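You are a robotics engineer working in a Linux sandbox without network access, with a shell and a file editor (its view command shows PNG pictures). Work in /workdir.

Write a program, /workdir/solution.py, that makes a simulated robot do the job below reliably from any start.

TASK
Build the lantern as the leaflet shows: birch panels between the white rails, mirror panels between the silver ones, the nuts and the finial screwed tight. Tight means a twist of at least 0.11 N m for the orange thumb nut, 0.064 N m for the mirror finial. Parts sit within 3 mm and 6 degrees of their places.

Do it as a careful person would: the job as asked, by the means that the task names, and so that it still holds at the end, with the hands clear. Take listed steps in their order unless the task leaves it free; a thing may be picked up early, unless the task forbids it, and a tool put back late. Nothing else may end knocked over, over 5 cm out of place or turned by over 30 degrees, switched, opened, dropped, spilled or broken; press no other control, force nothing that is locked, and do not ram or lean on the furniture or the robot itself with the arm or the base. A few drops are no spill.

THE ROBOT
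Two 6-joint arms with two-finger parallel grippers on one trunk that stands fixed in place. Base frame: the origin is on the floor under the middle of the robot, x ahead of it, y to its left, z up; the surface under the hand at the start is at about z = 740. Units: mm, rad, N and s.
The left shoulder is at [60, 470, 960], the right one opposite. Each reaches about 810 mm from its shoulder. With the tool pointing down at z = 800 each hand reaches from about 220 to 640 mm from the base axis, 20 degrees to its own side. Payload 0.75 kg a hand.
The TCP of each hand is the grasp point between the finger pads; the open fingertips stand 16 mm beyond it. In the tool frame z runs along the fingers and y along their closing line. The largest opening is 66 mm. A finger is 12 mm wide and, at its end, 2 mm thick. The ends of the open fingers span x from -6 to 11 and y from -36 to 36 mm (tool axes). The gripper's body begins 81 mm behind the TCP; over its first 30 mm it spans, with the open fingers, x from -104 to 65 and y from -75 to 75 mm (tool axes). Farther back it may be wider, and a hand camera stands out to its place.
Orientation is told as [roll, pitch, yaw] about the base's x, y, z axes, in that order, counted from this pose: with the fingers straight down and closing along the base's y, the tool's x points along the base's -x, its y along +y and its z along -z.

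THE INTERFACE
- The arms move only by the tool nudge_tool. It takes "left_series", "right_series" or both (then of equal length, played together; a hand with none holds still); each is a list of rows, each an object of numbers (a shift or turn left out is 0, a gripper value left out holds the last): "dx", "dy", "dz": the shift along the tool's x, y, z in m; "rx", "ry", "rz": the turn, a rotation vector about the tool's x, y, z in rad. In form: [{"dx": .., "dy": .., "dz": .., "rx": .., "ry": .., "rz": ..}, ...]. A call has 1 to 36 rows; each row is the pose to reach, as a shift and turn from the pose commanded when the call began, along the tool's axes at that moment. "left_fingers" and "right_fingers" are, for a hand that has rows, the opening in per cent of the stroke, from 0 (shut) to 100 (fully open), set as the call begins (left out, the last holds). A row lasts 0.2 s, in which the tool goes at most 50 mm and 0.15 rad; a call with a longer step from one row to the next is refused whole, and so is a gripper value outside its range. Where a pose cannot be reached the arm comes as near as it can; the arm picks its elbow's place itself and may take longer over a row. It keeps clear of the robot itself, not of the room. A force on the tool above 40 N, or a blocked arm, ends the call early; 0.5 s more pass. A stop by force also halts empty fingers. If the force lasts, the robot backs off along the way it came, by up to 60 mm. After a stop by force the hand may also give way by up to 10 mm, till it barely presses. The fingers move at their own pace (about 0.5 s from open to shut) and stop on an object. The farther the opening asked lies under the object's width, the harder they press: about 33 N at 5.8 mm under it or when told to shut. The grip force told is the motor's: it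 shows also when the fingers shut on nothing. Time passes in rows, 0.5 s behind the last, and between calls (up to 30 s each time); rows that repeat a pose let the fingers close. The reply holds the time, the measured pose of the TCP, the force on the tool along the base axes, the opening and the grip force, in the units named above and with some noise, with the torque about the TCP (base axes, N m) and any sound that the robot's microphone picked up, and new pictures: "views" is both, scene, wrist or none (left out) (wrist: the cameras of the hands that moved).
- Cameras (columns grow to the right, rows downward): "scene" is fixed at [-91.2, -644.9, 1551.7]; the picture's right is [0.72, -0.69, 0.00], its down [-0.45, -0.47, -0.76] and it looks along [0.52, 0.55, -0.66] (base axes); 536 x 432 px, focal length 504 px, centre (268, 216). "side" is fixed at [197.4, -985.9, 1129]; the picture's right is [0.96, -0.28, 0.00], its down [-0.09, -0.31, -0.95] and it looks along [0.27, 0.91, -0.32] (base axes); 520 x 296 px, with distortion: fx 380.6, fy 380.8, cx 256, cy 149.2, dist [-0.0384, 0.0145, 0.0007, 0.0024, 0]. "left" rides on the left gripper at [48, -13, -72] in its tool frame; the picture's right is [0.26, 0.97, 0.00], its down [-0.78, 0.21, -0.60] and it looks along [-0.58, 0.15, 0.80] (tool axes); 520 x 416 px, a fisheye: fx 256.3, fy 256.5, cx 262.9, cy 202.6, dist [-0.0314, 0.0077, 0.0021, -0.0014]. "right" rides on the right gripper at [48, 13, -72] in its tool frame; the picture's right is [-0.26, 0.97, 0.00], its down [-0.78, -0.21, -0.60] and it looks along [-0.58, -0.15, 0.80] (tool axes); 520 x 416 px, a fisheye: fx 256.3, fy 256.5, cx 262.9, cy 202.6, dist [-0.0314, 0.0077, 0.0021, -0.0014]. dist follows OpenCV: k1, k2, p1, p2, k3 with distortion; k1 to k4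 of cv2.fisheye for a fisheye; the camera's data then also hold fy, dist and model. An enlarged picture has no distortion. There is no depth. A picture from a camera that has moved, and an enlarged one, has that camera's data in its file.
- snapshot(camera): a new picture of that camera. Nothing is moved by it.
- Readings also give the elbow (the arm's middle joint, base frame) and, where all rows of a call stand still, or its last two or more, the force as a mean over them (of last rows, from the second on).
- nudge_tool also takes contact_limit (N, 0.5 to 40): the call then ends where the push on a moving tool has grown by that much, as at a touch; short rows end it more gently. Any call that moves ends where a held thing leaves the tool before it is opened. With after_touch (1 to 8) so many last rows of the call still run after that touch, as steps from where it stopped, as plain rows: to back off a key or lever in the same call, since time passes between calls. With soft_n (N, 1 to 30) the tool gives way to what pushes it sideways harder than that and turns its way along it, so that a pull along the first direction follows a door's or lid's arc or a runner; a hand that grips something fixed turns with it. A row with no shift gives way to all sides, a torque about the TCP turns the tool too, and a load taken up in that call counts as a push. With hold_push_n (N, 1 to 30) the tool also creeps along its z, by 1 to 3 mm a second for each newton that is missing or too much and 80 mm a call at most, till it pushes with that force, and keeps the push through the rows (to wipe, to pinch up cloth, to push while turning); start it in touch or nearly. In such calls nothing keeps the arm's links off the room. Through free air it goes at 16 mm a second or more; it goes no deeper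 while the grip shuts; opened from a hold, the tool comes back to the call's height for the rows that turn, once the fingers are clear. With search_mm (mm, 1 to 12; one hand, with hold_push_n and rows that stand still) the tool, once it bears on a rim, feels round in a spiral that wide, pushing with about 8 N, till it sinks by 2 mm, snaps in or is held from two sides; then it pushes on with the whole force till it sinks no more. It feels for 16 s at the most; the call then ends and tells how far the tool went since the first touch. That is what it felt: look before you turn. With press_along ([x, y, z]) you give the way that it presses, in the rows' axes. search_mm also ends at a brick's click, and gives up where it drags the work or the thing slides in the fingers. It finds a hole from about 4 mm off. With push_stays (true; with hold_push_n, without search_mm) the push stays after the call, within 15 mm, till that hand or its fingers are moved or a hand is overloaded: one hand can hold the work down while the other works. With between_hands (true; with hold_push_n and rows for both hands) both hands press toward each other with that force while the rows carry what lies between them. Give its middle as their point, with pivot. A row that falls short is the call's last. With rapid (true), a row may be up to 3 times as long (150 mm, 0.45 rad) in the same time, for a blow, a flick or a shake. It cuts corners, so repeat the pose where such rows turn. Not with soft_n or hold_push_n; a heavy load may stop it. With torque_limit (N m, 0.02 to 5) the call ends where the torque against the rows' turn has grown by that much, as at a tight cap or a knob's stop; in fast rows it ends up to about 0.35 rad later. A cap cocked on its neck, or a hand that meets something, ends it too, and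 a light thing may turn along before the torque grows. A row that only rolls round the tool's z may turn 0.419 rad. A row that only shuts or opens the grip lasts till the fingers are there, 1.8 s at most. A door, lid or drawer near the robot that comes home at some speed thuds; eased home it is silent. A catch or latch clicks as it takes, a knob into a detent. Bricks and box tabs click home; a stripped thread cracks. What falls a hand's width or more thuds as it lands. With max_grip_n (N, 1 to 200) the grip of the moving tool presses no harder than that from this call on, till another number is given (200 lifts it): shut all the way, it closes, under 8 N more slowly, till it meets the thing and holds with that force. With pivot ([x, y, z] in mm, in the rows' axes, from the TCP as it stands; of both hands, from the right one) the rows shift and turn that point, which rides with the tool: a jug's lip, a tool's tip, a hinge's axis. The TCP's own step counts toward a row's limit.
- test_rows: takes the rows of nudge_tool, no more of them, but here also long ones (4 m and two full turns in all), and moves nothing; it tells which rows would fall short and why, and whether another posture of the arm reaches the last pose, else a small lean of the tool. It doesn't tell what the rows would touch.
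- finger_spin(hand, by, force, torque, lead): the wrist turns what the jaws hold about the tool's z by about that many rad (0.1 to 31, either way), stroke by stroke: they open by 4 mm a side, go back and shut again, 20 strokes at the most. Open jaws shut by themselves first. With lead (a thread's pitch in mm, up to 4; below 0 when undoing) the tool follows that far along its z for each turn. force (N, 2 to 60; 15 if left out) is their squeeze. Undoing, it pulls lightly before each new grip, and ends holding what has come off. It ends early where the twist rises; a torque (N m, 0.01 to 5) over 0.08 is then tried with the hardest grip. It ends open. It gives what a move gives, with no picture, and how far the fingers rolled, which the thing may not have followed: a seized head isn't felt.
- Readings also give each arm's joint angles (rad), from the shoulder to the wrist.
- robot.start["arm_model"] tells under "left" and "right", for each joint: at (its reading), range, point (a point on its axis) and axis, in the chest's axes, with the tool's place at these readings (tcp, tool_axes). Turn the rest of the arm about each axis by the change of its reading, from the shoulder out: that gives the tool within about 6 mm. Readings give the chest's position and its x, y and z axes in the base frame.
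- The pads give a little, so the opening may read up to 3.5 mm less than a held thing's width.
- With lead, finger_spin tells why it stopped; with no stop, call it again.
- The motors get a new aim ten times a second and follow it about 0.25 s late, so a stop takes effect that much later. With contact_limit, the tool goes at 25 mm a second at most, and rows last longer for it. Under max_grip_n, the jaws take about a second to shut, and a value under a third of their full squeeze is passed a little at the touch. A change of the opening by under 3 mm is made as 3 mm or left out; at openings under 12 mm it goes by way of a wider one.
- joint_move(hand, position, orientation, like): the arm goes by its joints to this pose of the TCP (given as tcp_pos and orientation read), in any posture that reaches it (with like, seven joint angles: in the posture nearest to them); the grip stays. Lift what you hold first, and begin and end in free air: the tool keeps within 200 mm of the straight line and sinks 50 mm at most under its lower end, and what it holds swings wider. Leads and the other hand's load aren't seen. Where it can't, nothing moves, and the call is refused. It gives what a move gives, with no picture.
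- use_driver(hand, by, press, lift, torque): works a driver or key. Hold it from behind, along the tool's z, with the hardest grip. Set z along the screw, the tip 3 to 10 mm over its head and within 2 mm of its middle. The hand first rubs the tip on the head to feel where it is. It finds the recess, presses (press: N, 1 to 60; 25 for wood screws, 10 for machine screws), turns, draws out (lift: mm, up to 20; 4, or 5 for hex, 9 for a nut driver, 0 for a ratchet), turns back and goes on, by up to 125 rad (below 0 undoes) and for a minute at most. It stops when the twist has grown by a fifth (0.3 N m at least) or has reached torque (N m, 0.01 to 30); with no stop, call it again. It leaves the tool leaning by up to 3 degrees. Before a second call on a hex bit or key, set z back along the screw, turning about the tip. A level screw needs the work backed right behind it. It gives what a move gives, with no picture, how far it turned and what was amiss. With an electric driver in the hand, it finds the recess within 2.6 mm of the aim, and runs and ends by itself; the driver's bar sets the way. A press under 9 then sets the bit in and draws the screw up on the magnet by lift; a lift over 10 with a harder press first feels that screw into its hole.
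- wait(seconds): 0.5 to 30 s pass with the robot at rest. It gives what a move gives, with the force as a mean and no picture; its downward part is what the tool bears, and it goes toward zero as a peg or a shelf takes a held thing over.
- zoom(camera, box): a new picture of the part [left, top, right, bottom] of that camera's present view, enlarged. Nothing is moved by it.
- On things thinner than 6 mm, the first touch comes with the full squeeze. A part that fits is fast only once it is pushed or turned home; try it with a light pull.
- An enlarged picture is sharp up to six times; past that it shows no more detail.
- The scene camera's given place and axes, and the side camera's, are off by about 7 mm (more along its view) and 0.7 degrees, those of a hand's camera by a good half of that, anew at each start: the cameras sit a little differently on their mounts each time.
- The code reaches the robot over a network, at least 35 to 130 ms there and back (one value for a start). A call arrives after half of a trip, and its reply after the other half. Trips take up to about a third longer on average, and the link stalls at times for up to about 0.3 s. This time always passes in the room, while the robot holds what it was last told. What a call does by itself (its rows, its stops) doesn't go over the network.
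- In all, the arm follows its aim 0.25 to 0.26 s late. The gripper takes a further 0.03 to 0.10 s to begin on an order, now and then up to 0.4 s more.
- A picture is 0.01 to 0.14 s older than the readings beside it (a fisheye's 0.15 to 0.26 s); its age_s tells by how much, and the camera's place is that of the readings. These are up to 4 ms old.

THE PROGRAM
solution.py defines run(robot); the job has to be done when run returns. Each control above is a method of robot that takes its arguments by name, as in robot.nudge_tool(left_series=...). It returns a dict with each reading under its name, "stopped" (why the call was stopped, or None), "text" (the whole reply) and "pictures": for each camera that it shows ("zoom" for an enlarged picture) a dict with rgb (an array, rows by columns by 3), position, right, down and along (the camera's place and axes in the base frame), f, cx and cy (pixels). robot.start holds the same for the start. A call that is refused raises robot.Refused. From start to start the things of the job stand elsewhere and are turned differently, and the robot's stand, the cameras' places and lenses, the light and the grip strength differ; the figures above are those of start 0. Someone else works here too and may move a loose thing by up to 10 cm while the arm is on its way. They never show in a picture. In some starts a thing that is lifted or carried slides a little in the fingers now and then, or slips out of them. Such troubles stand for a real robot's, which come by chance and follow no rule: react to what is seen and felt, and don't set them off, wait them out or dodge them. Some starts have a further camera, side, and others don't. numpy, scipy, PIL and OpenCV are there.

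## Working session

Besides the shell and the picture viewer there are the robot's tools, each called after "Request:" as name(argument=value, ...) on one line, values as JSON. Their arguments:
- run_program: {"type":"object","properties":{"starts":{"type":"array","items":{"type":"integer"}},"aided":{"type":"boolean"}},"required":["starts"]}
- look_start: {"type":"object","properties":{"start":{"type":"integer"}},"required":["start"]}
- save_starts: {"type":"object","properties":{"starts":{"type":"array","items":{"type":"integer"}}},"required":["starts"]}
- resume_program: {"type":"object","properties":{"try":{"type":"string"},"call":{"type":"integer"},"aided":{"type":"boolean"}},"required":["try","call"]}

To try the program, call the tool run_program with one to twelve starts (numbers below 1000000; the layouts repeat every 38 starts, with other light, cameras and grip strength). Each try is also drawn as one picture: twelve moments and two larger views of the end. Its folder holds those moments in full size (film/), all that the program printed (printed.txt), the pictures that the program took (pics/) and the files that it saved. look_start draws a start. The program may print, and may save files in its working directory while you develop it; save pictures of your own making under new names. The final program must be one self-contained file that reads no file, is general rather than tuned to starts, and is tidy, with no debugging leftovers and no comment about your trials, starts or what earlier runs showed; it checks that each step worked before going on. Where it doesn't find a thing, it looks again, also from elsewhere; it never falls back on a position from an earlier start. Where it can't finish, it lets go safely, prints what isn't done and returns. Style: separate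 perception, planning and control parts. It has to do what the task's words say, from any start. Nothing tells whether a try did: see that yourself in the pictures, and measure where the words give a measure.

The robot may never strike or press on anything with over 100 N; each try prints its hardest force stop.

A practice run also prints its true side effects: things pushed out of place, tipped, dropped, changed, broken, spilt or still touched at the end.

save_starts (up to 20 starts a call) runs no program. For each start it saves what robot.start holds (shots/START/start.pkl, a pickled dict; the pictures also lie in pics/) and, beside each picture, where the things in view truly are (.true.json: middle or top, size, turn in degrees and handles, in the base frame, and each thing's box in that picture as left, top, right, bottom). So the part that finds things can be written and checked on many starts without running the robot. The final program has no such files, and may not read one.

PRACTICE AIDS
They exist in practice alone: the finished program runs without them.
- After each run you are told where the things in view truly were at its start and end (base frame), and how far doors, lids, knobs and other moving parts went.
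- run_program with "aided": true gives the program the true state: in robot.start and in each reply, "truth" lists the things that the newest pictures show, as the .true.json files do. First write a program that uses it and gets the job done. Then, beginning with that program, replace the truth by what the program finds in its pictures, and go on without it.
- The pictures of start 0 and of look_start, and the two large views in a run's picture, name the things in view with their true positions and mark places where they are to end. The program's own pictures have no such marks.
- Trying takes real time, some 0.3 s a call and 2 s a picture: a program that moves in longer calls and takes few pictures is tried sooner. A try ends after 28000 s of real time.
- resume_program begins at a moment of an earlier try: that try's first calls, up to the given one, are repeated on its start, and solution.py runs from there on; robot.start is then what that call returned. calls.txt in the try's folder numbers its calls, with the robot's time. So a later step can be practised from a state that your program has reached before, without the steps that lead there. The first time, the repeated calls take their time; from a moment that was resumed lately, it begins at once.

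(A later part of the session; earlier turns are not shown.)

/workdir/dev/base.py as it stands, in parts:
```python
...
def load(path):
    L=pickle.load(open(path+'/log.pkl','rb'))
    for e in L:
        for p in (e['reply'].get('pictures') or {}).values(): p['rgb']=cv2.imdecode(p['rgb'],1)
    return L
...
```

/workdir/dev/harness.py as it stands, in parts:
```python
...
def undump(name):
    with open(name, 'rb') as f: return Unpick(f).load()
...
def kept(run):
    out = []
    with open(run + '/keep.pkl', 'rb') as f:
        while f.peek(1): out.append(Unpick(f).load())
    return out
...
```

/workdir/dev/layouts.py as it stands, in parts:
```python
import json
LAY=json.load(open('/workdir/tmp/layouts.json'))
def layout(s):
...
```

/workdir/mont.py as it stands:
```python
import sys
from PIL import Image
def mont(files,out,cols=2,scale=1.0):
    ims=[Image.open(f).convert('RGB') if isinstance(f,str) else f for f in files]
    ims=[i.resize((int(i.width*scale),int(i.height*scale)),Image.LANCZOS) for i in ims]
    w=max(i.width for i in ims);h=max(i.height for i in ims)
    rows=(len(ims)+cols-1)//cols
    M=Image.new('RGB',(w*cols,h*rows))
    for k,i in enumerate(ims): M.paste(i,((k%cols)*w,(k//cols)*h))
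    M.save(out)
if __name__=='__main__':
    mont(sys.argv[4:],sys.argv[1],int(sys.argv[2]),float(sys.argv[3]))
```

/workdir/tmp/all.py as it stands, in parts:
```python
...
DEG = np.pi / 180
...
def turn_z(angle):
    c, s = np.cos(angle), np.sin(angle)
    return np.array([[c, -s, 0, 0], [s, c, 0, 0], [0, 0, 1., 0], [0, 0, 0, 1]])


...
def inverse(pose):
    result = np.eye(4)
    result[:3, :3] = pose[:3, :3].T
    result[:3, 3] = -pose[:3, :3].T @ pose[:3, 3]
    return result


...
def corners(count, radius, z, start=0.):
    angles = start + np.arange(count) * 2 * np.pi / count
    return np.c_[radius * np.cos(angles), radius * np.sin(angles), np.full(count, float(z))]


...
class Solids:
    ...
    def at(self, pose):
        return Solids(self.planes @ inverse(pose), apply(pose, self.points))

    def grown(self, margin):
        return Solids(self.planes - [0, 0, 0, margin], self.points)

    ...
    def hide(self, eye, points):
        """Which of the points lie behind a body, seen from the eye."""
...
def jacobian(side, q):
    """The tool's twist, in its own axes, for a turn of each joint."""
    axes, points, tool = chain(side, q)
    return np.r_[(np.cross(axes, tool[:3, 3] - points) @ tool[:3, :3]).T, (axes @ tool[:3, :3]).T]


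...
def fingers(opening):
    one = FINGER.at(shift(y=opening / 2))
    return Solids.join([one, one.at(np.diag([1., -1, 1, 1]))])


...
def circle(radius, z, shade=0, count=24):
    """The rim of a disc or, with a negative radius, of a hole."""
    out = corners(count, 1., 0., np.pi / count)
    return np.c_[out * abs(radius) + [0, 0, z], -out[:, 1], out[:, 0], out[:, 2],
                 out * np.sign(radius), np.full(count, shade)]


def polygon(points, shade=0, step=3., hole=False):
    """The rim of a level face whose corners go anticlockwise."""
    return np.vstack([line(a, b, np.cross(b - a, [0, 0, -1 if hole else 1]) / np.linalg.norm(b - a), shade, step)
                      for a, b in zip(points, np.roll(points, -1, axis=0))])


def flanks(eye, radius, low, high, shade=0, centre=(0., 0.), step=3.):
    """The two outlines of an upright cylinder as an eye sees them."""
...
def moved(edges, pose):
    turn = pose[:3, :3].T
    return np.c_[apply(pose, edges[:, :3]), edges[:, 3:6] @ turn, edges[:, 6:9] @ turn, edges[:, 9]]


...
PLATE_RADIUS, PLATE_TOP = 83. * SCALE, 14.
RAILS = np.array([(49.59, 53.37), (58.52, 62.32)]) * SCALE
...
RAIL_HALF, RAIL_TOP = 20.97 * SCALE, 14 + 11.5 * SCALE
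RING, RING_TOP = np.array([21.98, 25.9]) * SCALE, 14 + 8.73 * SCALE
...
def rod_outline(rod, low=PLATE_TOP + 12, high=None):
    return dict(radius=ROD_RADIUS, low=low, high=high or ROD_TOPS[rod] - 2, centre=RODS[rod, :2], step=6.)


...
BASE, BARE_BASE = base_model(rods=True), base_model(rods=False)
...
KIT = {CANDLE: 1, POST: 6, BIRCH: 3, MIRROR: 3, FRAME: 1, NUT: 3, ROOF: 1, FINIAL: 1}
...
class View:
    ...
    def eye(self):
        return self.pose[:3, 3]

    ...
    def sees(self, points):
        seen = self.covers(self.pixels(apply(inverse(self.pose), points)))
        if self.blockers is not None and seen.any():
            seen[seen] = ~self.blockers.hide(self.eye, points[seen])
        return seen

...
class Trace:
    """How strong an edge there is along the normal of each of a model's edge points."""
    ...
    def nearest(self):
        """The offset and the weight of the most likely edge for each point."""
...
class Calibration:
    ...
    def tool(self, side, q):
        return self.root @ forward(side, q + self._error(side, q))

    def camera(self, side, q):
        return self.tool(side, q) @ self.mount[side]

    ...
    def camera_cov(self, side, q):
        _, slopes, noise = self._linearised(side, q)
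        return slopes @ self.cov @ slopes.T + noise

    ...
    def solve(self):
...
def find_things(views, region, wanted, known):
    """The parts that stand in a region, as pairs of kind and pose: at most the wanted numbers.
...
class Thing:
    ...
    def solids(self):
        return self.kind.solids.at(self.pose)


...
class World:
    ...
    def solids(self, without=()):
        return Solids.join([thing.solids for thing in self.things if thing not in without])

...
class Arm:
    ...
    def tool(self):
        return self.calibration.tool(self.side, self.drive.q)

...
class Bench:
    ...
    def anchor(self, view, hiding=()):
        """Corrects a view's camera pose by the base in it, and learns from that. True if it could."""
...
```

View /workdir/tmp/a.png

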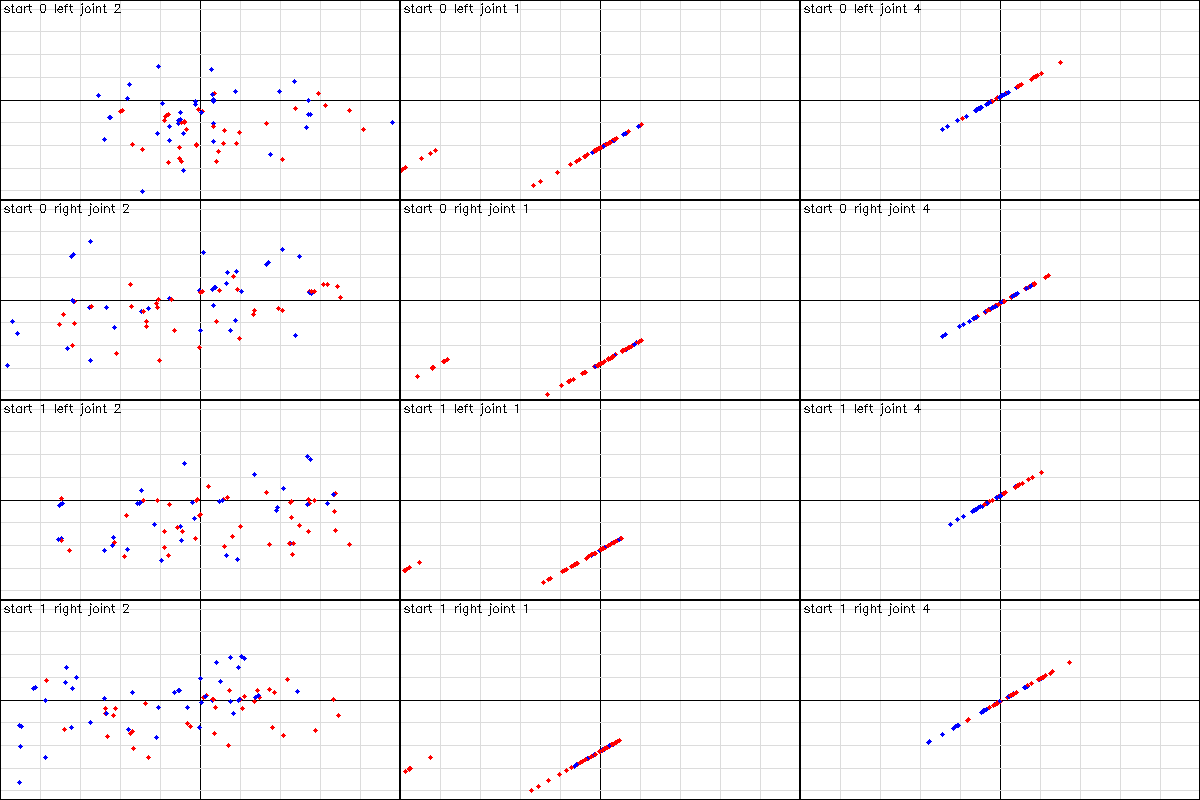

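```bash
cd /workdir && cat > tmp/b1.py <<'EOF'
exec(open('/workdir/dev/lib.py').read())
V=[]
for s in (0,3,5,14): V+=kept('/workdir/runs/007_start%d'%s)[0]['views']
def resid(E):
    R=[]
    for v in V:
        e=E(v) if callable(E) else E
        e=e[~BASE.solids.grown(-1.5).hide(v.eye,e[:,:3])]; e=e[v.sees(e[:,:3])]
        if len(e)<2: continue
        t=Trace(v,np.eye(4),e,np.zeros((6,6)),3.); o,w=t.nearest()
        R.append(np.c_[o,w,(t.jacobian[:,:3]*e[:,6:9]).sum(1),t.jacobian[:,2]])
    R=np.vstack(R); x=np.zeros(2)
    for k in range(8):
        r=R[:,0]-R[:,2:]@x; w=R[:,1]/(1+(r/.5)**2)**2; x=np.linalg.solve((R[:,2:].T*w)@R[:,2:]+1e-6*np.eye(2),(R[:,2:].T*w)@R[:,0])
    return x,(np.abs(r)<.7).mean(),len(R)
for z in (14,16): print('plate',z,resid(polygon(corners(6,PLATE_RADIUS,z,30*DEG),step=6.)))
print('plate foot',resid(polygon(corners(6,PLATE_RADIUS,0,30*DEG),step=6.)))
print('ring in',resid(circle(-RING[0],RING_TOP,1,36)),'out',resid(circle(RING[1],RING_TOP,1,36)))
for near,far in RAILS:
    top=np.array([(near,-RAIL_HALF),(far,-RAIL_HALF),(far,RAIL_HALF),(near,RAIL_HALF)])
    for sides in ((0,2,4),(1,3,5)): print('rail',near,sides,resid(np.vstack([moved(polygon(np.c_[top,[RAIL_TOP]*4],1,5.),turn_z(k*60*DEG)) for k in sides])))
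print('rods',resid(lambda v:np.vstack([flanks(v.eye,**rod_outline(r)) for r in range(6)])))
EOF
python3 tmp/b1.py; grep found runs/011_start1/log.txt | grep post | cut -c1-90 | head -30
```

```text
plate 14 (array([-0.22, -0.46]), np.float64(0.7098557692307692), 4160)
plate 16 (array([-0.25, -2.08]), np.float64(0.6543909348441926), 4236)
plate foot (array([0.37, 0.08]), np.float64(0.5223707147007554), 1721)
ring in (array([ 0.49, -0.56]), np.float64(0.9772497472194136), 1978) out (array([ 0.37, -0.33]), np.float64(0.9787664307381193), 1978)
rail 49.986720000000005 (0, 2, 4) (array([ 0.2 , -0.03]), np.float64(0.8761008199210446), 3293)
rail 49.986720000000005 (1, 3, 5) (array([0.2 , 0.25]), np.float64(0.8942690775360098), 3263)
rail 58.98816 (0, 2, 4) (array([0.12, 0.02]), np.float64(0.8017429193899782), 3213)
rail 58.98816 (1, 3, 5) (array([0.16, 0.26]), np.float64(0.8254688445251058), 3306)
rods (array([-0.06, -0.  ]), np.float64(0.6850533807829181), 6744)
  63   97.3 found post 1.32 [264.7  234.67] 6 205.54
  63   97.3 found post 1.32 [200.79 265.93] 5 54.82
  63   97.3 found post 1.30 [132.74 222.71] 4 64.89
  63   97.3 found post 1.29 [ 64.96 182.31] 3 63.10
  63   97.3 found post 1.03 [196.24 194.74] 2 52.64
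  63   97.3 found post 0.77 [127.76 152.65] 1 53.00
  89  153.3 found post 1.29 [201.77 266.95] 1 -1.38
  89  153.3 found post 1.09 [134.25 228.  ] 1 -4.76
  89  153.3 found post 0.91 [ 66.22 182.34] 1 -1.23
 115  198.2 found post 1.47 [201.1 269.2] 1 -3.15
 115  198.2 found post 1.45 [264.46 237.83] 1 -3.08
 115  198.2 found post 1.27 [131.92 226.29] 1 -3.38
 115  198.2 found post 1.01 [ 63.69 186.09] 1 -3.50
```

```bash
cd /workdir && grep -E "anchor" runs/011_start1/log.txt | head -16 | cut -c1-110; cat > tmp/c1.py <<'EOF'
exec(open('/workdir/dev/lib.py').read())
import json
LAY=json.load(open('/workdir/tmp/layouts.json'))
def report(s,T,cal):
    o,L=LAY[str(s)]; base=np.array([440.7+o[0],-14.3+o[1]]); R=cal.root[:3,:3]
    P=np.array([p[:2] for v in L.values() for p in v]); out=[]
    for k,p in T:
        x=(R.T@p[:3,3])[:2]+base; d=P-x; d=d[np.linalg.norm(d,axis=1).argmin()]
        out.append('%s(%.1f,%.1f)'%(k.name[:2],*d) if np.linalg.norm(d)<20 else k.name[:2])
    print(s,len(T),*out)
_n=note
for s in [int(a) for a in sys.argv[1].split(',')]:
    run='/workdir/runs/011_start%d'%s; K=[e for e in kept(run) if e['tag']=='stock'][0]; V=K['views']
    b=undump(sorted(glob.glob(run+'/cp*'))[0]); b.world.things=b.world.things[:1]; cal=b.calibration
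    note=lambda *a:None
    report(s,find_things(V,K['region'],Counter(KIT),BASE.solids),cal)
    note=_n if len(sys.argv)>2 else note
    for v in V[4:]:
        w=copy.copy(v); w.pose=cal.camera(v.side,v.q); w.cov=cal.camera_cov(v.side,v.q); w.blockers=fingers(66).at(cal.tool(v.side,v.q)); b.anchor(w)
    for v in V:
        p=cal.camera(v.side,v.q); v.blockers=v.blockers.at(p@inverse(v.pose)); v.pose=p; v.cov=cal.camera_cov(v.side,v.q)
    note=lambda *a:None
    report(s,find_things(V,K['region'],Counter(KIT),BASE.solids),cal)
EOF
python3 tmp/c1.py 1 v & python3 tmp/c1.py 0,3 > tmp/o1.txt; wait; cat tmp/o1.txt
```

```text
   6    7.8 anchor right 0.89 486 [-0.27 -0.38  0.46  0.09 -0.31  0.17]
   8   11.0 anchor right 0.90 514 [-0.9   1.73 -0.63  0.14 -0.67  0.04]
  10   14.2 anchor right 0.92 496 [ 0.39 -0.36  0.81  0.38 -0.03  0.09]
  13   22.0 anchor right 0.85 481 [-0.65  0.31 -0.43  0.18  0.1   0.1 ]
  15   24.4 anchor right 0.83 492 [-0.21 -0.39 -0.16  0.05  0.06 -0.03]
  17   29.1 anchor right 0.82 460 [ 0.75  0.63  0.2   0.03 -0.14  0.01]
  19   32.4 anchor right 0.89 474 [ 0.61 -0.03  0.55  0.   -0.06  0.01]
  24   39.8 anchor left 0.77 492 [-1.57 -1.14 -1.2  -0.09 -0.02 -0.23]
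  26   43.1 anchor left 0.79 498 [ 3.96 -9.42  0.84 -0.78 -0.23  0.  ]
  28   46.9 anchor left 0.72 475 [ 2.52  0.66 -1.6  -0.13 -0.54  0.34]
  31   54.4 anchor left 0.60 469 [ 0.88 -0.3  -0.31  0.02 -0.06  0.07]
  33   56.8 anchor left 0.68 489 [ 0.35 -0.07 -0.21 -0.08 -0.06  0.04]
  35   62.0 anchor left 0.71 456 [ 1.27  0.24 -1.03 -0.02 -0.05  0.18]
  37   65.4 anchor left 0.72 482 [ 0.53  0.46 -0.72 -0.03 -0.03  0.02]
 146  276.9 anchor right 0.89 296 [ 0.06 -0.09  0.88  0.07 -0.03  0.03]
 148  276.9 anchor left 0.71 106 [-2.02  3.05 -3.03  0.34  0.11 -0.1 ]
1 17 ro(1.6,-0.3) fr(7.4,0.4) nu(4.1,-2.1) nu nu po(2.1,2.1) po(1.5,1.3) po(-1.3,1.9) po(-1.6,0.8) bi(0.1,-0.7) bi(0.5,-0.7) mi(-1.4,0.2) ca(-1.3,0.3) mi(-0.2,0.1) mi(0.1,-0.1) bi(-0.6,-0.4) fi
anchor left 0.70 417 [-3.8  -0.47  0.64 -0.08  0.3  -0.2 ]
anchor left 0.72 496 [-2.16  1.41 -0.51  0.11  0.1  -0.17]
anchor left 0.59 97 [-0.34  0.94 -1.25  0.12 -0.   -0.03]
anchor left 0.65 418 [ 1.37  1.32 -2.06  0.13 -0.13  0.03]
anchor left 0.75 330 [ 0.62  0.17 -0.54  0.02 -0.05  0.03]
anchor left 0.80 504 [ 0.22 -0.51  0.01 -0.07 -0.03  0.02]
anchor right 0.86 433 [ 0.15  0.82 -0.32  0.1   0.01  0.  ]
anchor right 0.81 384 [-0.96  2.25 -1.46  0.19  0.16  0.1 ]
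anchor right 0.77 249 [-0.76  3.33 -1.42  0.21  0.11  0.15]
anchor right 0.92 122 [-1.59  1.75 -0.41  0.14  0.11  0.09]
anchor right 0.86 507 [-0.47  1.   -0.05  0.09  0.05  0.06]
anchor right 0.88 521 [ 0.23 -0.41  0.25 -0.02 -0.03 -0.03]
1 19 ro(0.8,-0.4) fr(5.0,-0.2) nu(2.0,-1.7) nu nu po(-0.2,-0.2) po(-1.6,0.4) po(1.5,0.3) po(-1.0,0.5) bi(-0.0,-1.0) bi(-0.6,-0.7) mi(-1.4,-0.5) mi(-0.7,-0.5) ca(-1.1,0.1) bi(-0.9,-0.7) mi(-0.5,-0.4) po(0.0,0.5) fi po(-0.3,0.1)
0 19 ca(-2.0,0.5) ro(-2.7,-0.6) po(2.2,0.2) po(2.5,-0.8) nu(-2.2,0.9) nu nu fr(-2.0,1.9) po(1.4,-0.1) bi(-0.3,-3.2) po(2.5,-1.7) po(1.0,-2.1) mi(0.2,-3.6) mi(0.8,-2.7) po(1.3,-1.1) mi(1.1,-2.5) fi bi(-1.6,-3.5) bi(-0.5,-1.1)
0 19 ca(-1.0,0.1) ro(-1.9,-0.2) po(0.9,-0.5) po(1.1,-0.3) po(1.2,-0.7) nu(-2.0,0.6) nu nu po(0.9,-0.9) fr(-2.2,1.6) mi(0.2,-2.2) bi(-0.3,-2.0) po(0.6,-0.5) po(1.0,-1.1) mi(0.4,-1.3) bi(-1.1,-2.1) bi(-0.1,-1.0) mi(1.1,-1.8) fi
3 19 ca(-0.8,0.2) nu(-1.6,-0.1) nu ro(-1.2,-0.8) bi(-1.9,-1.7) nu bi(-1.3,-0.6) bi(-1.4,-1.0) po(0.1,-1.0) po(-1.4,-1.0) mi(-0.1,-0.9) po(0.6,-2.3) po(-0.7,-1.2) po(-1.0,-1.8) mi(-0.2,-0.9) po(-0.6,-2.0) mi(-1.2,-1.1) fr(-2.9,0.6) fi
3 19 ca(-0.8,-0.2) nu(-1.2,-0.6) nu ro(-0.9,-0.6) bi(-1.2,-1.4) bi(-0.8,-1.1) po(-0.7,-1.1) bi(-1.0,-1.4) po(0.3,-0.9) nu mi(0.2,-0.8) po(0.5,-2.3) po(-0.2,-1.1) mi(0.0,-0.7) po(-0.5,-1.7) po(-0.1,-1.8) mi(-0.7,-0.7) fr(-3.2,0.5) fi
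```

```bash
cd /workdir && wc -l src/*.py dev/*.py && cat build.sh
```

```text
   166 src/a_geometry.py
   109 src/b_robot.py
    53 src/c_edges.py
   194 src/d_kit.py
   187 src/e_vision.py
   100 src/f_calibration.py
   191 src/g_finding.py
   211 src/h_world.py
   136 src/i_grasps.py
   176 src/k_control.py
   131 src/l_arm.py
   107 src/m_start.py
   109 src/n_look.py
   180 src/o_build.py
   105 dev/base.py
    31 dev/e1.py
    27 dev/e10.py
    39 dev/e2.py
    41 dev/e3.py
    16 dev/e4.py
    47 dev/e5.py
    19 dev/e6.py
    22 dev/e7.py
    72 dev/e8.py
     8 dev/e9.py
    66 dev/harness.py
    14 dev/layouts.py
    54 dev/lib.py
    68 dev/vis.py
    51 dev/xlib.py
  2730 total
#!/bin/bash
cd /workdir; cat src/[a-z]_*.py dev/harness.py dev/$1.py > solution.py; python3 -m pyflakes solution.py 2>/dev/null | head; python3 -c "exec(open('solution.py').read())"
```

```bash
cd /workdir && cat src/a_geometry.py src/b_robot.py src/d_kit.py
```

```text
"""Builds the lantern with two soft arms and their hand cameras.

The file has five parts: geometry, models (of the robot and of the kit),
perception, planning and control; the job itself is at the end.
Units are mm, rad, N and s. A pose is a 4 x 4 matrix; a twist is a shift and a
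rotation vector in a pose's own axes.
"""
import copy
import itertools
from collections import Counter, namedtuple

import cv2
import numpy as np
from scipy.ndimage import gaussian_filter1d, maximum_filter
from scipy.spatial import ConvexHull

DEG = np.pi / 180


# ======================================================================
# Geometry
# ======================================================================

def shift(x=0., y=0., z=0.):
    return np.array([[1., 0, 0, x], [0, 1, 0, y], [0, 0, 1, z], [0, 0, 0, 1]])


def turn_x(angle):
    c, s = np.cos(angle), np.sin(angle)
    return np.array([[1., 0, 0, 0], [0, c, -s, 0], [0, s, c, 0], [0, 0, 0, 1]])


def turn_y(angle):
    c, s = np.cos(angle), np.sin(angle)
    return np.array([[c, 0, s, 0], [0, 1., 0, 0], [-s, 0, c, 0], [0, 0, 0, 1]])


def turn_z(angle):
    c, s = np.cos(angle), np.sin(angle)
    return np.array([[c, -s, 0, 0], [s, c, 0, 0], [0, 0, 1., 0], [0, 0, 0, 1]])


def from_twist(twist):
    pose = shift(*twist[:3])
    pose[:3, :3] = cv2.Rodrigues(np.array(twist[3:], float))[0]
    return pose


def to_twist(pose):
    """The shift and the rotation vector of a pose, exact also for tiny turns."""
    r = pose[:3, :3]
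    sine = np.array([r[2, 1] - r[1, 2], r[0, 2] - r[2, 0], r[1, 0] - r[0, 1]]) / 2
    size, cosine = np.linalg.norm(sine), (np.trace(r) - 1) / 2
    if cosine < -0.999:
        return np.r_[pose[:3, 3], cv2.Rodrigues(r.copy())[0].ravel()]
    return np.r_[pose[:3, 3], sine * np.arctan2(size, cosine) / max(size, 1e-12)]


def inverse(pose):
    result = np.eye(4)
    result[:3, :3] = pose[:3, :3].T
    result[:3, 3] = -pose[:3, :3].T @ pose[:3, 3]
    return result


def adjoint(pose):
    """Carries a twist from a pose's own axes to those that the pose is given in."""
    result = np.zeros((6, 6))
    result[:3, :3] = result[3:, 3:] = pose[:3, :3]
    result[:3, 3:] = np.cross(pose[:3, 3], pose[:3, :3].T).T
    return result


def carry(pose, cov):
    """Carries the covariance of a twist as `adjoint` carries the twist."""
    a = adjoint(pose)
    return a @ cov @ a.T


def spread(shifts, turns):
    """The covariance of a twist from its deviations in mm and in degrees."""
    return np.diag(np.r_[np.ones(3) * shifts, np.ones(3) * turns * DEG] ** 2)


def apply(pose, points):
    return np.asarray(points, float) @ pose[:3, :3].T + pose[:3, 3]


def blend(start, end, share):
    return start @ from_twist(to_twist(inverse(start) @ end) * share)


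def gap(a, b):
    """How far two poses are apart: distance and angle."""
    twist = to_twist(inverse(a) @ b)
    return np.linalg.norm(twist[:3]), np.linalg.norm(twist[3:])


def heading(vector):
    return np.arctan2(vector[1], vector[0])


def levelled(pose, height=None):
    """A pose set upright, and at another height if one is given."""
    return shift(*pose[:2, 3], pose[2, 3] if height is None else height) @ turn_z(heading(pose[:2, 0]))


def corners(count, radius, z, start=0.):
    angles = start + np.arange(count) * 2 * np.pi / count
    return np.c_[radius * np.cos(angles), radius * np.sin(angles), np.full(count, float(z))]


def prism(count, radius, low, high, start=0.):
    return np.vstack([corners(count, radius, low, start), corners(count, radius, high, start)])


def box(xs, ys, zs):
    return np.array(list(itertools.product(xs, ys, zs)), float)


def surface(hull, step=5.):
    """Points spread over a convex body's surface."""
    points = []
    for a, b, c in hull[ConvexHull(hull).simplices]:
        count = int(max(np.linalg.norm([a - b, b - c, c - a], axis=1)) / step * 2) + 1
        u, v = np.mgrid[:count + 1, :count + 1].reshape(2, -1, 1) / count
        points.append((a + u * (b - a) + v * (c - a))[(u + v).ravel() < 1.001])
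    points = np.vstack([hull, *points])
    return points[np.unique(np.floor(points / step), axis=0, return_index=True)[1]]


class Solids:
    """A set of convex bodies, each given by its corners and kept as its planes."""

    def __init__(self, planes, points):
        self.planes, self.points = planes, points

    @classmethod
    def of(cls, hulls):
        return cls.join([cls(np.unique(ConvexHull(h).equations.round(4), axis=0)[None], h) for h in hulls])

    @classmethod
    def join(cls, sets):
        slots = np.arange(max(s.planes.shape[1] for s in sets))
        return cls(np.concatenate([s.planes[:, slots % s.planes.shape[1]] for s in sets]),
                   np.vstack([s.points for s in sets]))

    def at(self, pose):
        return Solids(self.planes @ inverse(pose), apply(pose, self.points))

    def grown(self, margin):
        return Solids(self.planes - [0, 0, 0, margin], self.points)

    def distance(self, points):
        """A lower bound of each point's distance from the nearest body."""
        heights = self.planes.reshape(-1, 4) @ np.c_[points, np.ones(len(points))].T
        return heights.reshape(*self.planes.shape[:2], -1).max(1).min(0)

    def hide(self, eye, points):
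        """Which of the points lie behind a body, seen from the eye."""
        start = (self.planes @ np.r_[eye, 1.]).astype(np.float32)[..., None]
        rate = (self.planes[..., :3] @ (points - eye).T).astype(np.float32)
        cross = -start / np.where(np.abs(rate) < 1e-6, 1e-6, rate)
        enter = np.where(rate <= -1e-6, cross, 0).max(1)
        leave = np.where(rate > -1e-6, cross, 1).min(1)
        return ((enter < np.minimum(leave, 1)) & (enter > 0)).any(0)


# ======================================================================
# Models: the robot
# ======================================================================

SIDES = ("left", "right")
SIGN = {"left": -1., "right": 1.}
SHOULDER = {side: np.array([60., -470 * SIGN[side], 960]) for side in SIDES}
ELBOW_OFFSET, LINK, HAND = 59.55, 300., 199.8
JOINT_LOW = np.array([-2.9, -1.7, 0.5, -2.9, 0.25, -2.9])
JOINT_HIGH = np.array([2.9, 1.17, 2.8, 2.9, 2.1, 2.9])
LEVERS = np.array([650., 650, 500, 230, 230, 110])
TOOL_DOWN = np.diag([-1., 1., -1., 1.])
STROKE = 66.
FINGERTIP = 18.5
PAD = np.array([3., 0., 14.])


def lean(azimuth, tilt, roll=0.):
    """The tool's orientation with the fingers tilted from straight down toward an azimuth."""
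    return turn_z(azimuth) @ turn_y(-tilt) @ TOOL_DOWN @ turn_z(roll)


def chain(side, q):
    """The joints' axes, a point on each, and the pose of the tool."""
    sign = SIGN[side]
    steps = (turn_z(sign * q[0]), turn_y(q[1]), shift(ELBOW_OFFSET, 0, LINK) @ turn_y(q[2]),
             shift(z=LINK) @ turn_z(sign * q[3]), turn_y(q[4]), turn_z(sign * q[5]))
    pose, axes, points = shift(*SHOULDER[side]), [], []
    for step, column in zip(steps, (2, 1, 1, 2, 1, 2)):
        pose = pose @ step
        axes.append(pose[:3, column] * (sign if column == 2 else 1))
        points.append(pose[:3, 3])
    return np.array(axes), np.array(points), pose @ shift(z=HAND)


def forward(side, q):
    return chain(side, q)[2]


def jacobian(side, q):
    """The tool's twist, in its own axes, for a turn of each joint."""
    axes, points, tool = chain(side, q)
    return np.r_[(np.cross(axes, tool[:3, 3] - points) @ tool[:3, :3]).T, (axes @ tool[:3, :3]).T]


def backward(side, tool):
    """The joint angles for a pose of the tool, elbow up; None out of reach."""
    wrist = tool[:3, 3] - HAND * tool[:3, 2] - SHOULDER[side]
    upper, kink = np.hypot(ELBOW_OFFSET, LINK), np.arctan2(ELBOW_OFFSET, LINK)
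    cosine = (wrist @ wrist - upper ** 2 - LINK ** 2) / (2 * upper * LINK)
    if abs(cosine) > 1:
        return None
    bend, waist = np.arccos(cosine), heading(wrist)
    shoulder = (np.arctan2(np.hypot(*wrist[:2]), wrist[2]) - kink
                - np.arctan2(LINK * np.sin(bend), upper + LINK * cosine))
    rest = (turn_z(waist) @ turn_y(shoulder + bend + kink)).T @ tool
    sign = SIGN[side]
    return np.array([sign * waist, shoulder, bend + kink, sign * heading(rest[:2, 2]),
                     np.arccos(np.clip(rest[2, 2], -1, 1)), sign * np.arctan2(rest[2, 1], -rest[2, 0])])


def weight_torques(side, q):
    """The torque (N m) that the arm's own weight puts on each joint."""
    axes, points, tool = chain(side, q)
    elbow, wrist = points[2], points[3]
    masses = np.array([0, 0.8, 0.35, 0.4, 0.15, 0.55])
    centres = np.array([points[0], (points[0] + elbow) / 2, elbow + (wrist - elbow) / 3,
                        elbow + (wrist - elbow) * 5 / 6, apply(tool, [0, 0, -147]), apply(tool, [-10, 0, -95])])
    beyond = np.cumsum(masses[::-1])[::-1, None]
    moments = np.cumsum((masses[:, None] * centres)[::-1], axis=0)[::-1] - beyond * points
    return 9.81e-3 * (moments[:, 0] * axes[:, 1] - moments[:, 1] * axes[:, 0])


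def camera_mount(side):
    """Where a hand's camera is meant to sit in the tool's axes."""
    sign = SIGN[side]
    mount = shift(48.5, 13 * sign, -72)
    mount[:3, :3] = [[-.2549 * sign, -.776, -.5771], [.967, -.2038 * sign, -.153 * sign], [0, -.597, .8022]]
    u, _, v = np.linalg.svd(mount[:3, :3])
    mount[:3, :3] = u @ v
    return mount


FINGER_HULLS = [np.vstack([box((-2, 8), (0, 2), (FINGERTIP,)), box((-23.5, 20.5), (5.5, 28), (-43,))]),
                np.vstack([box((-24, 20), (2, 28), (-81, -41)), box((30,), (2, 28), (-64, -52))])]
PALM_HULLS = {side: [box((-35, 30), (-75, 75), (-110, -81)),
                     box((30, 66), (13 * SIGN[side] - 13, 13 * SIGN[side] + 13), (-102, -76)),
                     box((-112, -30), (-25, 25), (-147, -98)),
                     box((-35, 35), (-45, 45), (-235, -110))] for side in SIDES}
FINGER = Solids.of(FINGER_HULLS)
PALM = {side: Solids.of(PALM_HULLS[side]) for side in SIDES}
FINGER_SKIN = np.vstack([surface(hull, 10.) for hull in FINGER_HULLS])
PALM_SKIN = {side: np.vstack([surface(hull, 14.) for hull in PALM_HULLS[side]]) for side in SIDES}


def fingers(opening):
    one = FINGER.at(shift(y=opening / 2))
    return Solids.join([one, one.at(np.diag([1., -1, 1, 1]))])


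def hand_solids(side, opening):
    return Solids.join([fingers(opening), PALM[side]])


def hand_skin(side, opening):
    one = FINGER_SKIN + [0, opening / 2, 0]
    return np.vstack([one, one * [1, -1, 1], PALM_SKIN[side]])


# ======================================================================
# Models: the kit
#
# A part's axes have their origin in the middle of its underside. The base's
# are the world's: side k faces k * 60 degrees, and rod k stands 30 degrees
# further on. The even rods are the long, threaded ones.
# ======================================================================

SCALE = 1.008
PLATE_RADIUS, PLATE_TOP = 83. * SCALE, 14.
RAILS = np.array([(49.59, 53.37), (58.52, 62.32)]) * SCALE
SLOT = RAILS.mean()
RAIL_HALF, RAIL_TOP = 20.97 * SCALE, 14 + 11.5 * SCALE
RING, RING_TOP = np.array([21.98, 25.9]) * SCALE, 14 + 8.73 * SCALE
ROD_CIRCLE, ROD_RADIUS = 64.61 * SCALE, 3.
ROD_TOPS = (14 + 111.2 * SCALE, 14 + 50.46 * SCALE) * 3
RODS = corners(6, ROD_CIRCLE, 0., 30 * DEG)


class Model:
    """A thing's shape: convex bodies, lasting edges, and upright cylinders whose outlines show."""

    def __init__(self, hulls, edges, cylinders=()):
        self.solids = Solids.of(hulls) if hulls else None
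        self.skin = np.vstack([surface(h) for h in hulls]) if hulls else None
        self.lasting, self.cylinders = np.vstack(edges), cylinders

    def edges(self, eye):
        return np.vstack([self.lasting] + [flanks(eye, **cylinder) for cylinder in self.cylinders])


def rail_hulls(side):
    return [apply(turn_z(side * 60 * DEG), box(rail, (-RAIL_HALF, RAIL_HALF), (PLATE_TOP, RAIL_TOP)))
            for rail in RAILS]


def rod_outline(rod, low=PLATE_TOP + 12, high=None):
    return dict(radius=ROD_RADIUS, low=low, high=high or ROD_TOPS[rod] - 2, centre=RODS[rod, :2], step=6.)


def base_model(rods):
    hulls = [prism(6, PLATE_RADIUS, 0, PLATE_TOP, 30 * DEG), prism(12, RING[1], PLATE_TOP, RING_TOP)]
    edges = [circle(-RING[0], RING_TOP, 1, 36), circle(RING[1], RING_TOP, 1, 36),
             polygon(corners(6, PLATE_RADIUS, PLATE_TOP, 30 * DEG), step=6.)]
    for side in range(6):
        hulls += rail_hulls(side)
        for near, far in RAILS:
            top = np.array([(near, -RAIL_HALF), (far, -RAIL_HALF), (far, RAIL_HALF), (near, RAIL_HALF)])
            edges.append(moved(polygon(np.c_[top, [RAIL_TOP] * 4], 1, 5.), turn_z(side * 60 * DEG)))
        if rods:
            hulls.append(prism(6, ROD_RADIUS, PLATE_TOP, ROD_TOPS[side]) + RODS[side])
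    return Model(hulls, edges, [rod_outline(rod) for rod in range(6) if rods])


BASE, BARE_BASE = base_model(rods=True), base_model(rods=False)

Grasp = namedtuple("Grasp", "tool width cost")


class Kind(Model):
    """A kind of part: its shape, the turns about its axis that leave it alike, and how to hold it.

    Its first edges, and the others at their height, are the outline by which it is searched for.
    """

    def __init__(self, name, shape, folds, grasps):
        super().__init__(*shape)
        self.name, self.folds = name, folds
        self.grasps = sorted(grasps, key=lambda grasp: grasp.cost)
        self.height, self.radius = self.skin[:, 2].max(), np.hypot(*self.skin[:, :2].T).max()
        self.outline = self.lasting[self.lasting[:, 2] == self.lasting[0, 2]]

    @property
    def turns(self):
        count = self.folds or 24
        return [turn_z(2 * np.pi * k / count) for k in range(count)]


def grasps_at(point, width, azimuths=(0,), tilts=range(0, 71, 10), floor=1.5, cost=0.):
    """Grasps with the pads at a point, or as much higher as keeps the fingertips over a floor."""
    for azimuth, tilt, roll in itertools.product(azimuths, tilts, (0, 180)):
        tool = shift(*point) @ lean(azimuth * DEG, tilt * DEG, roll * DEG) @ shift(*-PAD)
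        lift = max(0., floor - apply(tool, FINGER.points)[:, 2].min())
        yield Grasp(shift(z=lift) @ tool, width, cost + abs(tilt - 15) / 30 + (tilt / 55) ** 4 + roll / 150)


def rectangle(x, y, z):
    return np.array([(-x, -y, z), (x, -y, z), (x, y, z), (-x, y, z)], float)


def uprights(points, low, high, step):
    return [line((x, y, low), (x, y, high), (x, y, 0), 0, step) for x, y, _ in points]


def candle_kind():
    radius, top = 22., 52.4
    shape = ([prism(24, radius, 0, top), prism(6, 5.5, top, 74)], [circle(radius, top, 0, 36), circle(radius, 0, 0, 36)],
             [dict(radius=radius, low=2, high=top - 2)])
    return Kind("candle", shape, 0, [*grasps_at((0, 0, 36), 2 * radius), *grasps_at((0, 0, 45), 2 * radius, cost=0.5)])


def post_kind():
    radius, top = 8., 94.
    shape = ([prism(16, radius, 0, top)], [circle(radius, top, 1), circle(-3.2, top, 1, 16), circle(radius, 0)],
             [dict(radius=radius, low=2, high=top - 2)])
    return Kind("post", shape, 0, [*grasps_at((0, 0, 72), 2 * radius), *grasps_at((0, 0, 84), 2 * radius, cost=0.6)])


def panel_kind(name):
    thick, half, top = 2.45, 22.9, 93.
    edges = [polygon(rectangle(thick, half, top), 1), polygon(rectangle(thick, half, 0))]
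    edges += uprights(rectangle(thick, half, 0), 0, top, 4.)
    grasps = [grasp for way in (1, -1) for along, z, cost in ((0, 76, 0), (0, 83, 0.4), (12, 83, 0.9))
              for grasp in grasps_at((0, way * along, z), 2 * thick, (90 * way,), cost=cost)]
    return Kind(name, ([box((-thick, thick), (-half, half), (0, top))], edges), 2, grasps)


def frame_kind():
    top = 8.2
    outer, inner = corners(6, 83.2, 0, 30 * DEG), corners(6, 43.9, 0, 30 * DEG)
    hulls = [np.vstack([ring[[k - 1, k]] + [0, 0, z] for ring in (outer, inner) for z in (0, top)]) for k in range(6)]
    edges = [polygon(ring + [0, 0, z], step=5., hole=ring is inner) for ring in (outer, inner) for z in (top, 0)]
    edges += [moved(circle(-3.8, top, 0, 12), shift(*rod)) for rod in RODS[::2]]
    grasps = [grasp for side in (0, 60) for grasp in
              grasps_at(apply(turn_z(side * DEG), (55, 0, 0)), 34., (side + 90, side - 90), range(0, 51, 10), 1.2)]
    return Kind("frame", (hulls, edges), 3, grasps)


def roof_kind():
    eaves, ridge = corners(6, 52.1, 8.5, 30 * DEG), corners(6, 13.9, 28.6, 30 * DEG)
    knob, knob_top = 11.8, 39.8
    hulls = [np.vstack([eaves, eaves - [0, 0, 3], ridge]), prism(6, 43., 0, 5.5, 30 * DEG),
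             prism(16, knob, 28.6, knob_top), prism(6, 3., knob_top, 48.5)]
    edges = [polygon(eaves, step=5.), circle(knob, knob_top)]
    edges += [line(low, high, np.cross((0, 0, 1), low), 0, 5.) for low, high in zip(eaves, ridge)]
    return Kind("roof", (hulls, edges, [dict(radius=knob, low=30, high=39)]), 6,
                grasps_at((0, 0, 0), 2 * knob, (0, 15, 30, 45), floor=30.))


def nut_kind():
    radius, top = 10.75, 14.5
    shape = ([np.vstack([prism(24, radius, 0, top), corners(12, 4.5, 20.5)])],
             [circle(radius, top, 0, 36), circle(radius, 0, 0, 36)], [dict(radius=radius, low=1, high=top - 1, step=2.)])
    return Kind("nut", shape, 0, grasps_at((0, 0, 0), 21., floor=2.))


def finial_kind():
    half, top = 12.2, 23.
    edges = [polygon(rectangle(half, half, top)), polygon(rectangle(10.8, 10.8, top - 0.01), 1, hole=True),
             polygon(rectangle(12, 12, 0))] + uprights(rectangle(12, 12, 0), 0, top, 3.)
    return Kind("finial", ([box((-half, half), (-half, half), (0, top))], edges), 4, grasps_at((0, 0, 9), 24., floor=3.))


CANDLE, POST, FRAME, ROOF, NUT, FINIAL = (make() for make in
                                          (candle_kind, post_kind, frame_kind, roof_kind, nut_kind, finial_kind))
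BIRCH, MIRROR = panel_kind("birch panel"), panel_kind("mirror panel")
PANELS = (BIRCH, MIRROR)
HOLDER = Model([box((-11, 11), (-24, 24), (0, 13))], [polygon(rectangle(11, 24, 13))])
KIT = {CANDLE: 1, POST: 6, BIRCH: 3, MIRROR: 3, FRAME: 1, NUT: 3, ROOF: 1, FINIAL: 1}

POST_TOP = PLATE_TOP + 94.3
FRAME_TOP = POST_TOP + 8.2
ROOF_FOOT = FRAME_TOP - 5.5
KNOB_TOP, STUD_TOP = ROOF_FOOT + 39.8, ROOF_FOOT + 48.5

# A place for a part: its pose there, the turns that do as well, and the way out as steps aside (along
# the part's x) and up. If something takes the part in, `mouth` is the height of the part's underside
# where the two first meet. `skews` are the angles by which a hand may stand askew there.
Place = namedtuple("Place", "kind pose turns way mouth skews", defaults=[None, (0.,)])


def seat(kind, pose, mouth, over=22., turns=None):
    return Place(kind, pose, turns or kind.turns, [(0, mouth - pose[2, 3] + over)], mouth)


def slot(kind, side):
    """A panel comes down beside the two posts and then goes in between them."""
    over = RAIL_TOP - PLATE_TOP + 7
    return Place(kind, turn_z(side * 60 * DEG) @ shift(SLOT, 0, PLATE_TOP), kind.turns,
                 [(0, over), (14, over), (14, POST_TOP - PLATE_TOP + 15)], RAIL_TOP)


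def leaflet(white_sides):
    """The leaflet's steps in their order, each a list of places."""
    return [[seat(CANDLE, shift(z=PLATE_TOP), RING_TOP, over=55.)],
            [seat(POST, shift(*RODS[rod, :2], PLATE_TOP), ROD_TOPS[rod]) for rod in range(6)],
            [slot(BIRCH, side) for side in range(6) if side in white_sides],
            [slot(MIRROR, side) for side in range(6) if side not in white_sides],
            [seat(FRAME, shift(z=POST_TOP), ROD_TOPS[0])],
            [seat(NUT, shift(*RODS[rod, :2], FRAME_TOP), ROD_TOPS[rod]) for rod in (0, 2, 4)],
            [seat(ROOF, shift(z=ROOF_FOOT), FRAME_TOP, over=40.)],
            [seat(FINIAL, shift(z=KNOB_TOP), STUD_TOP, turns=NUT.turns)]]
```

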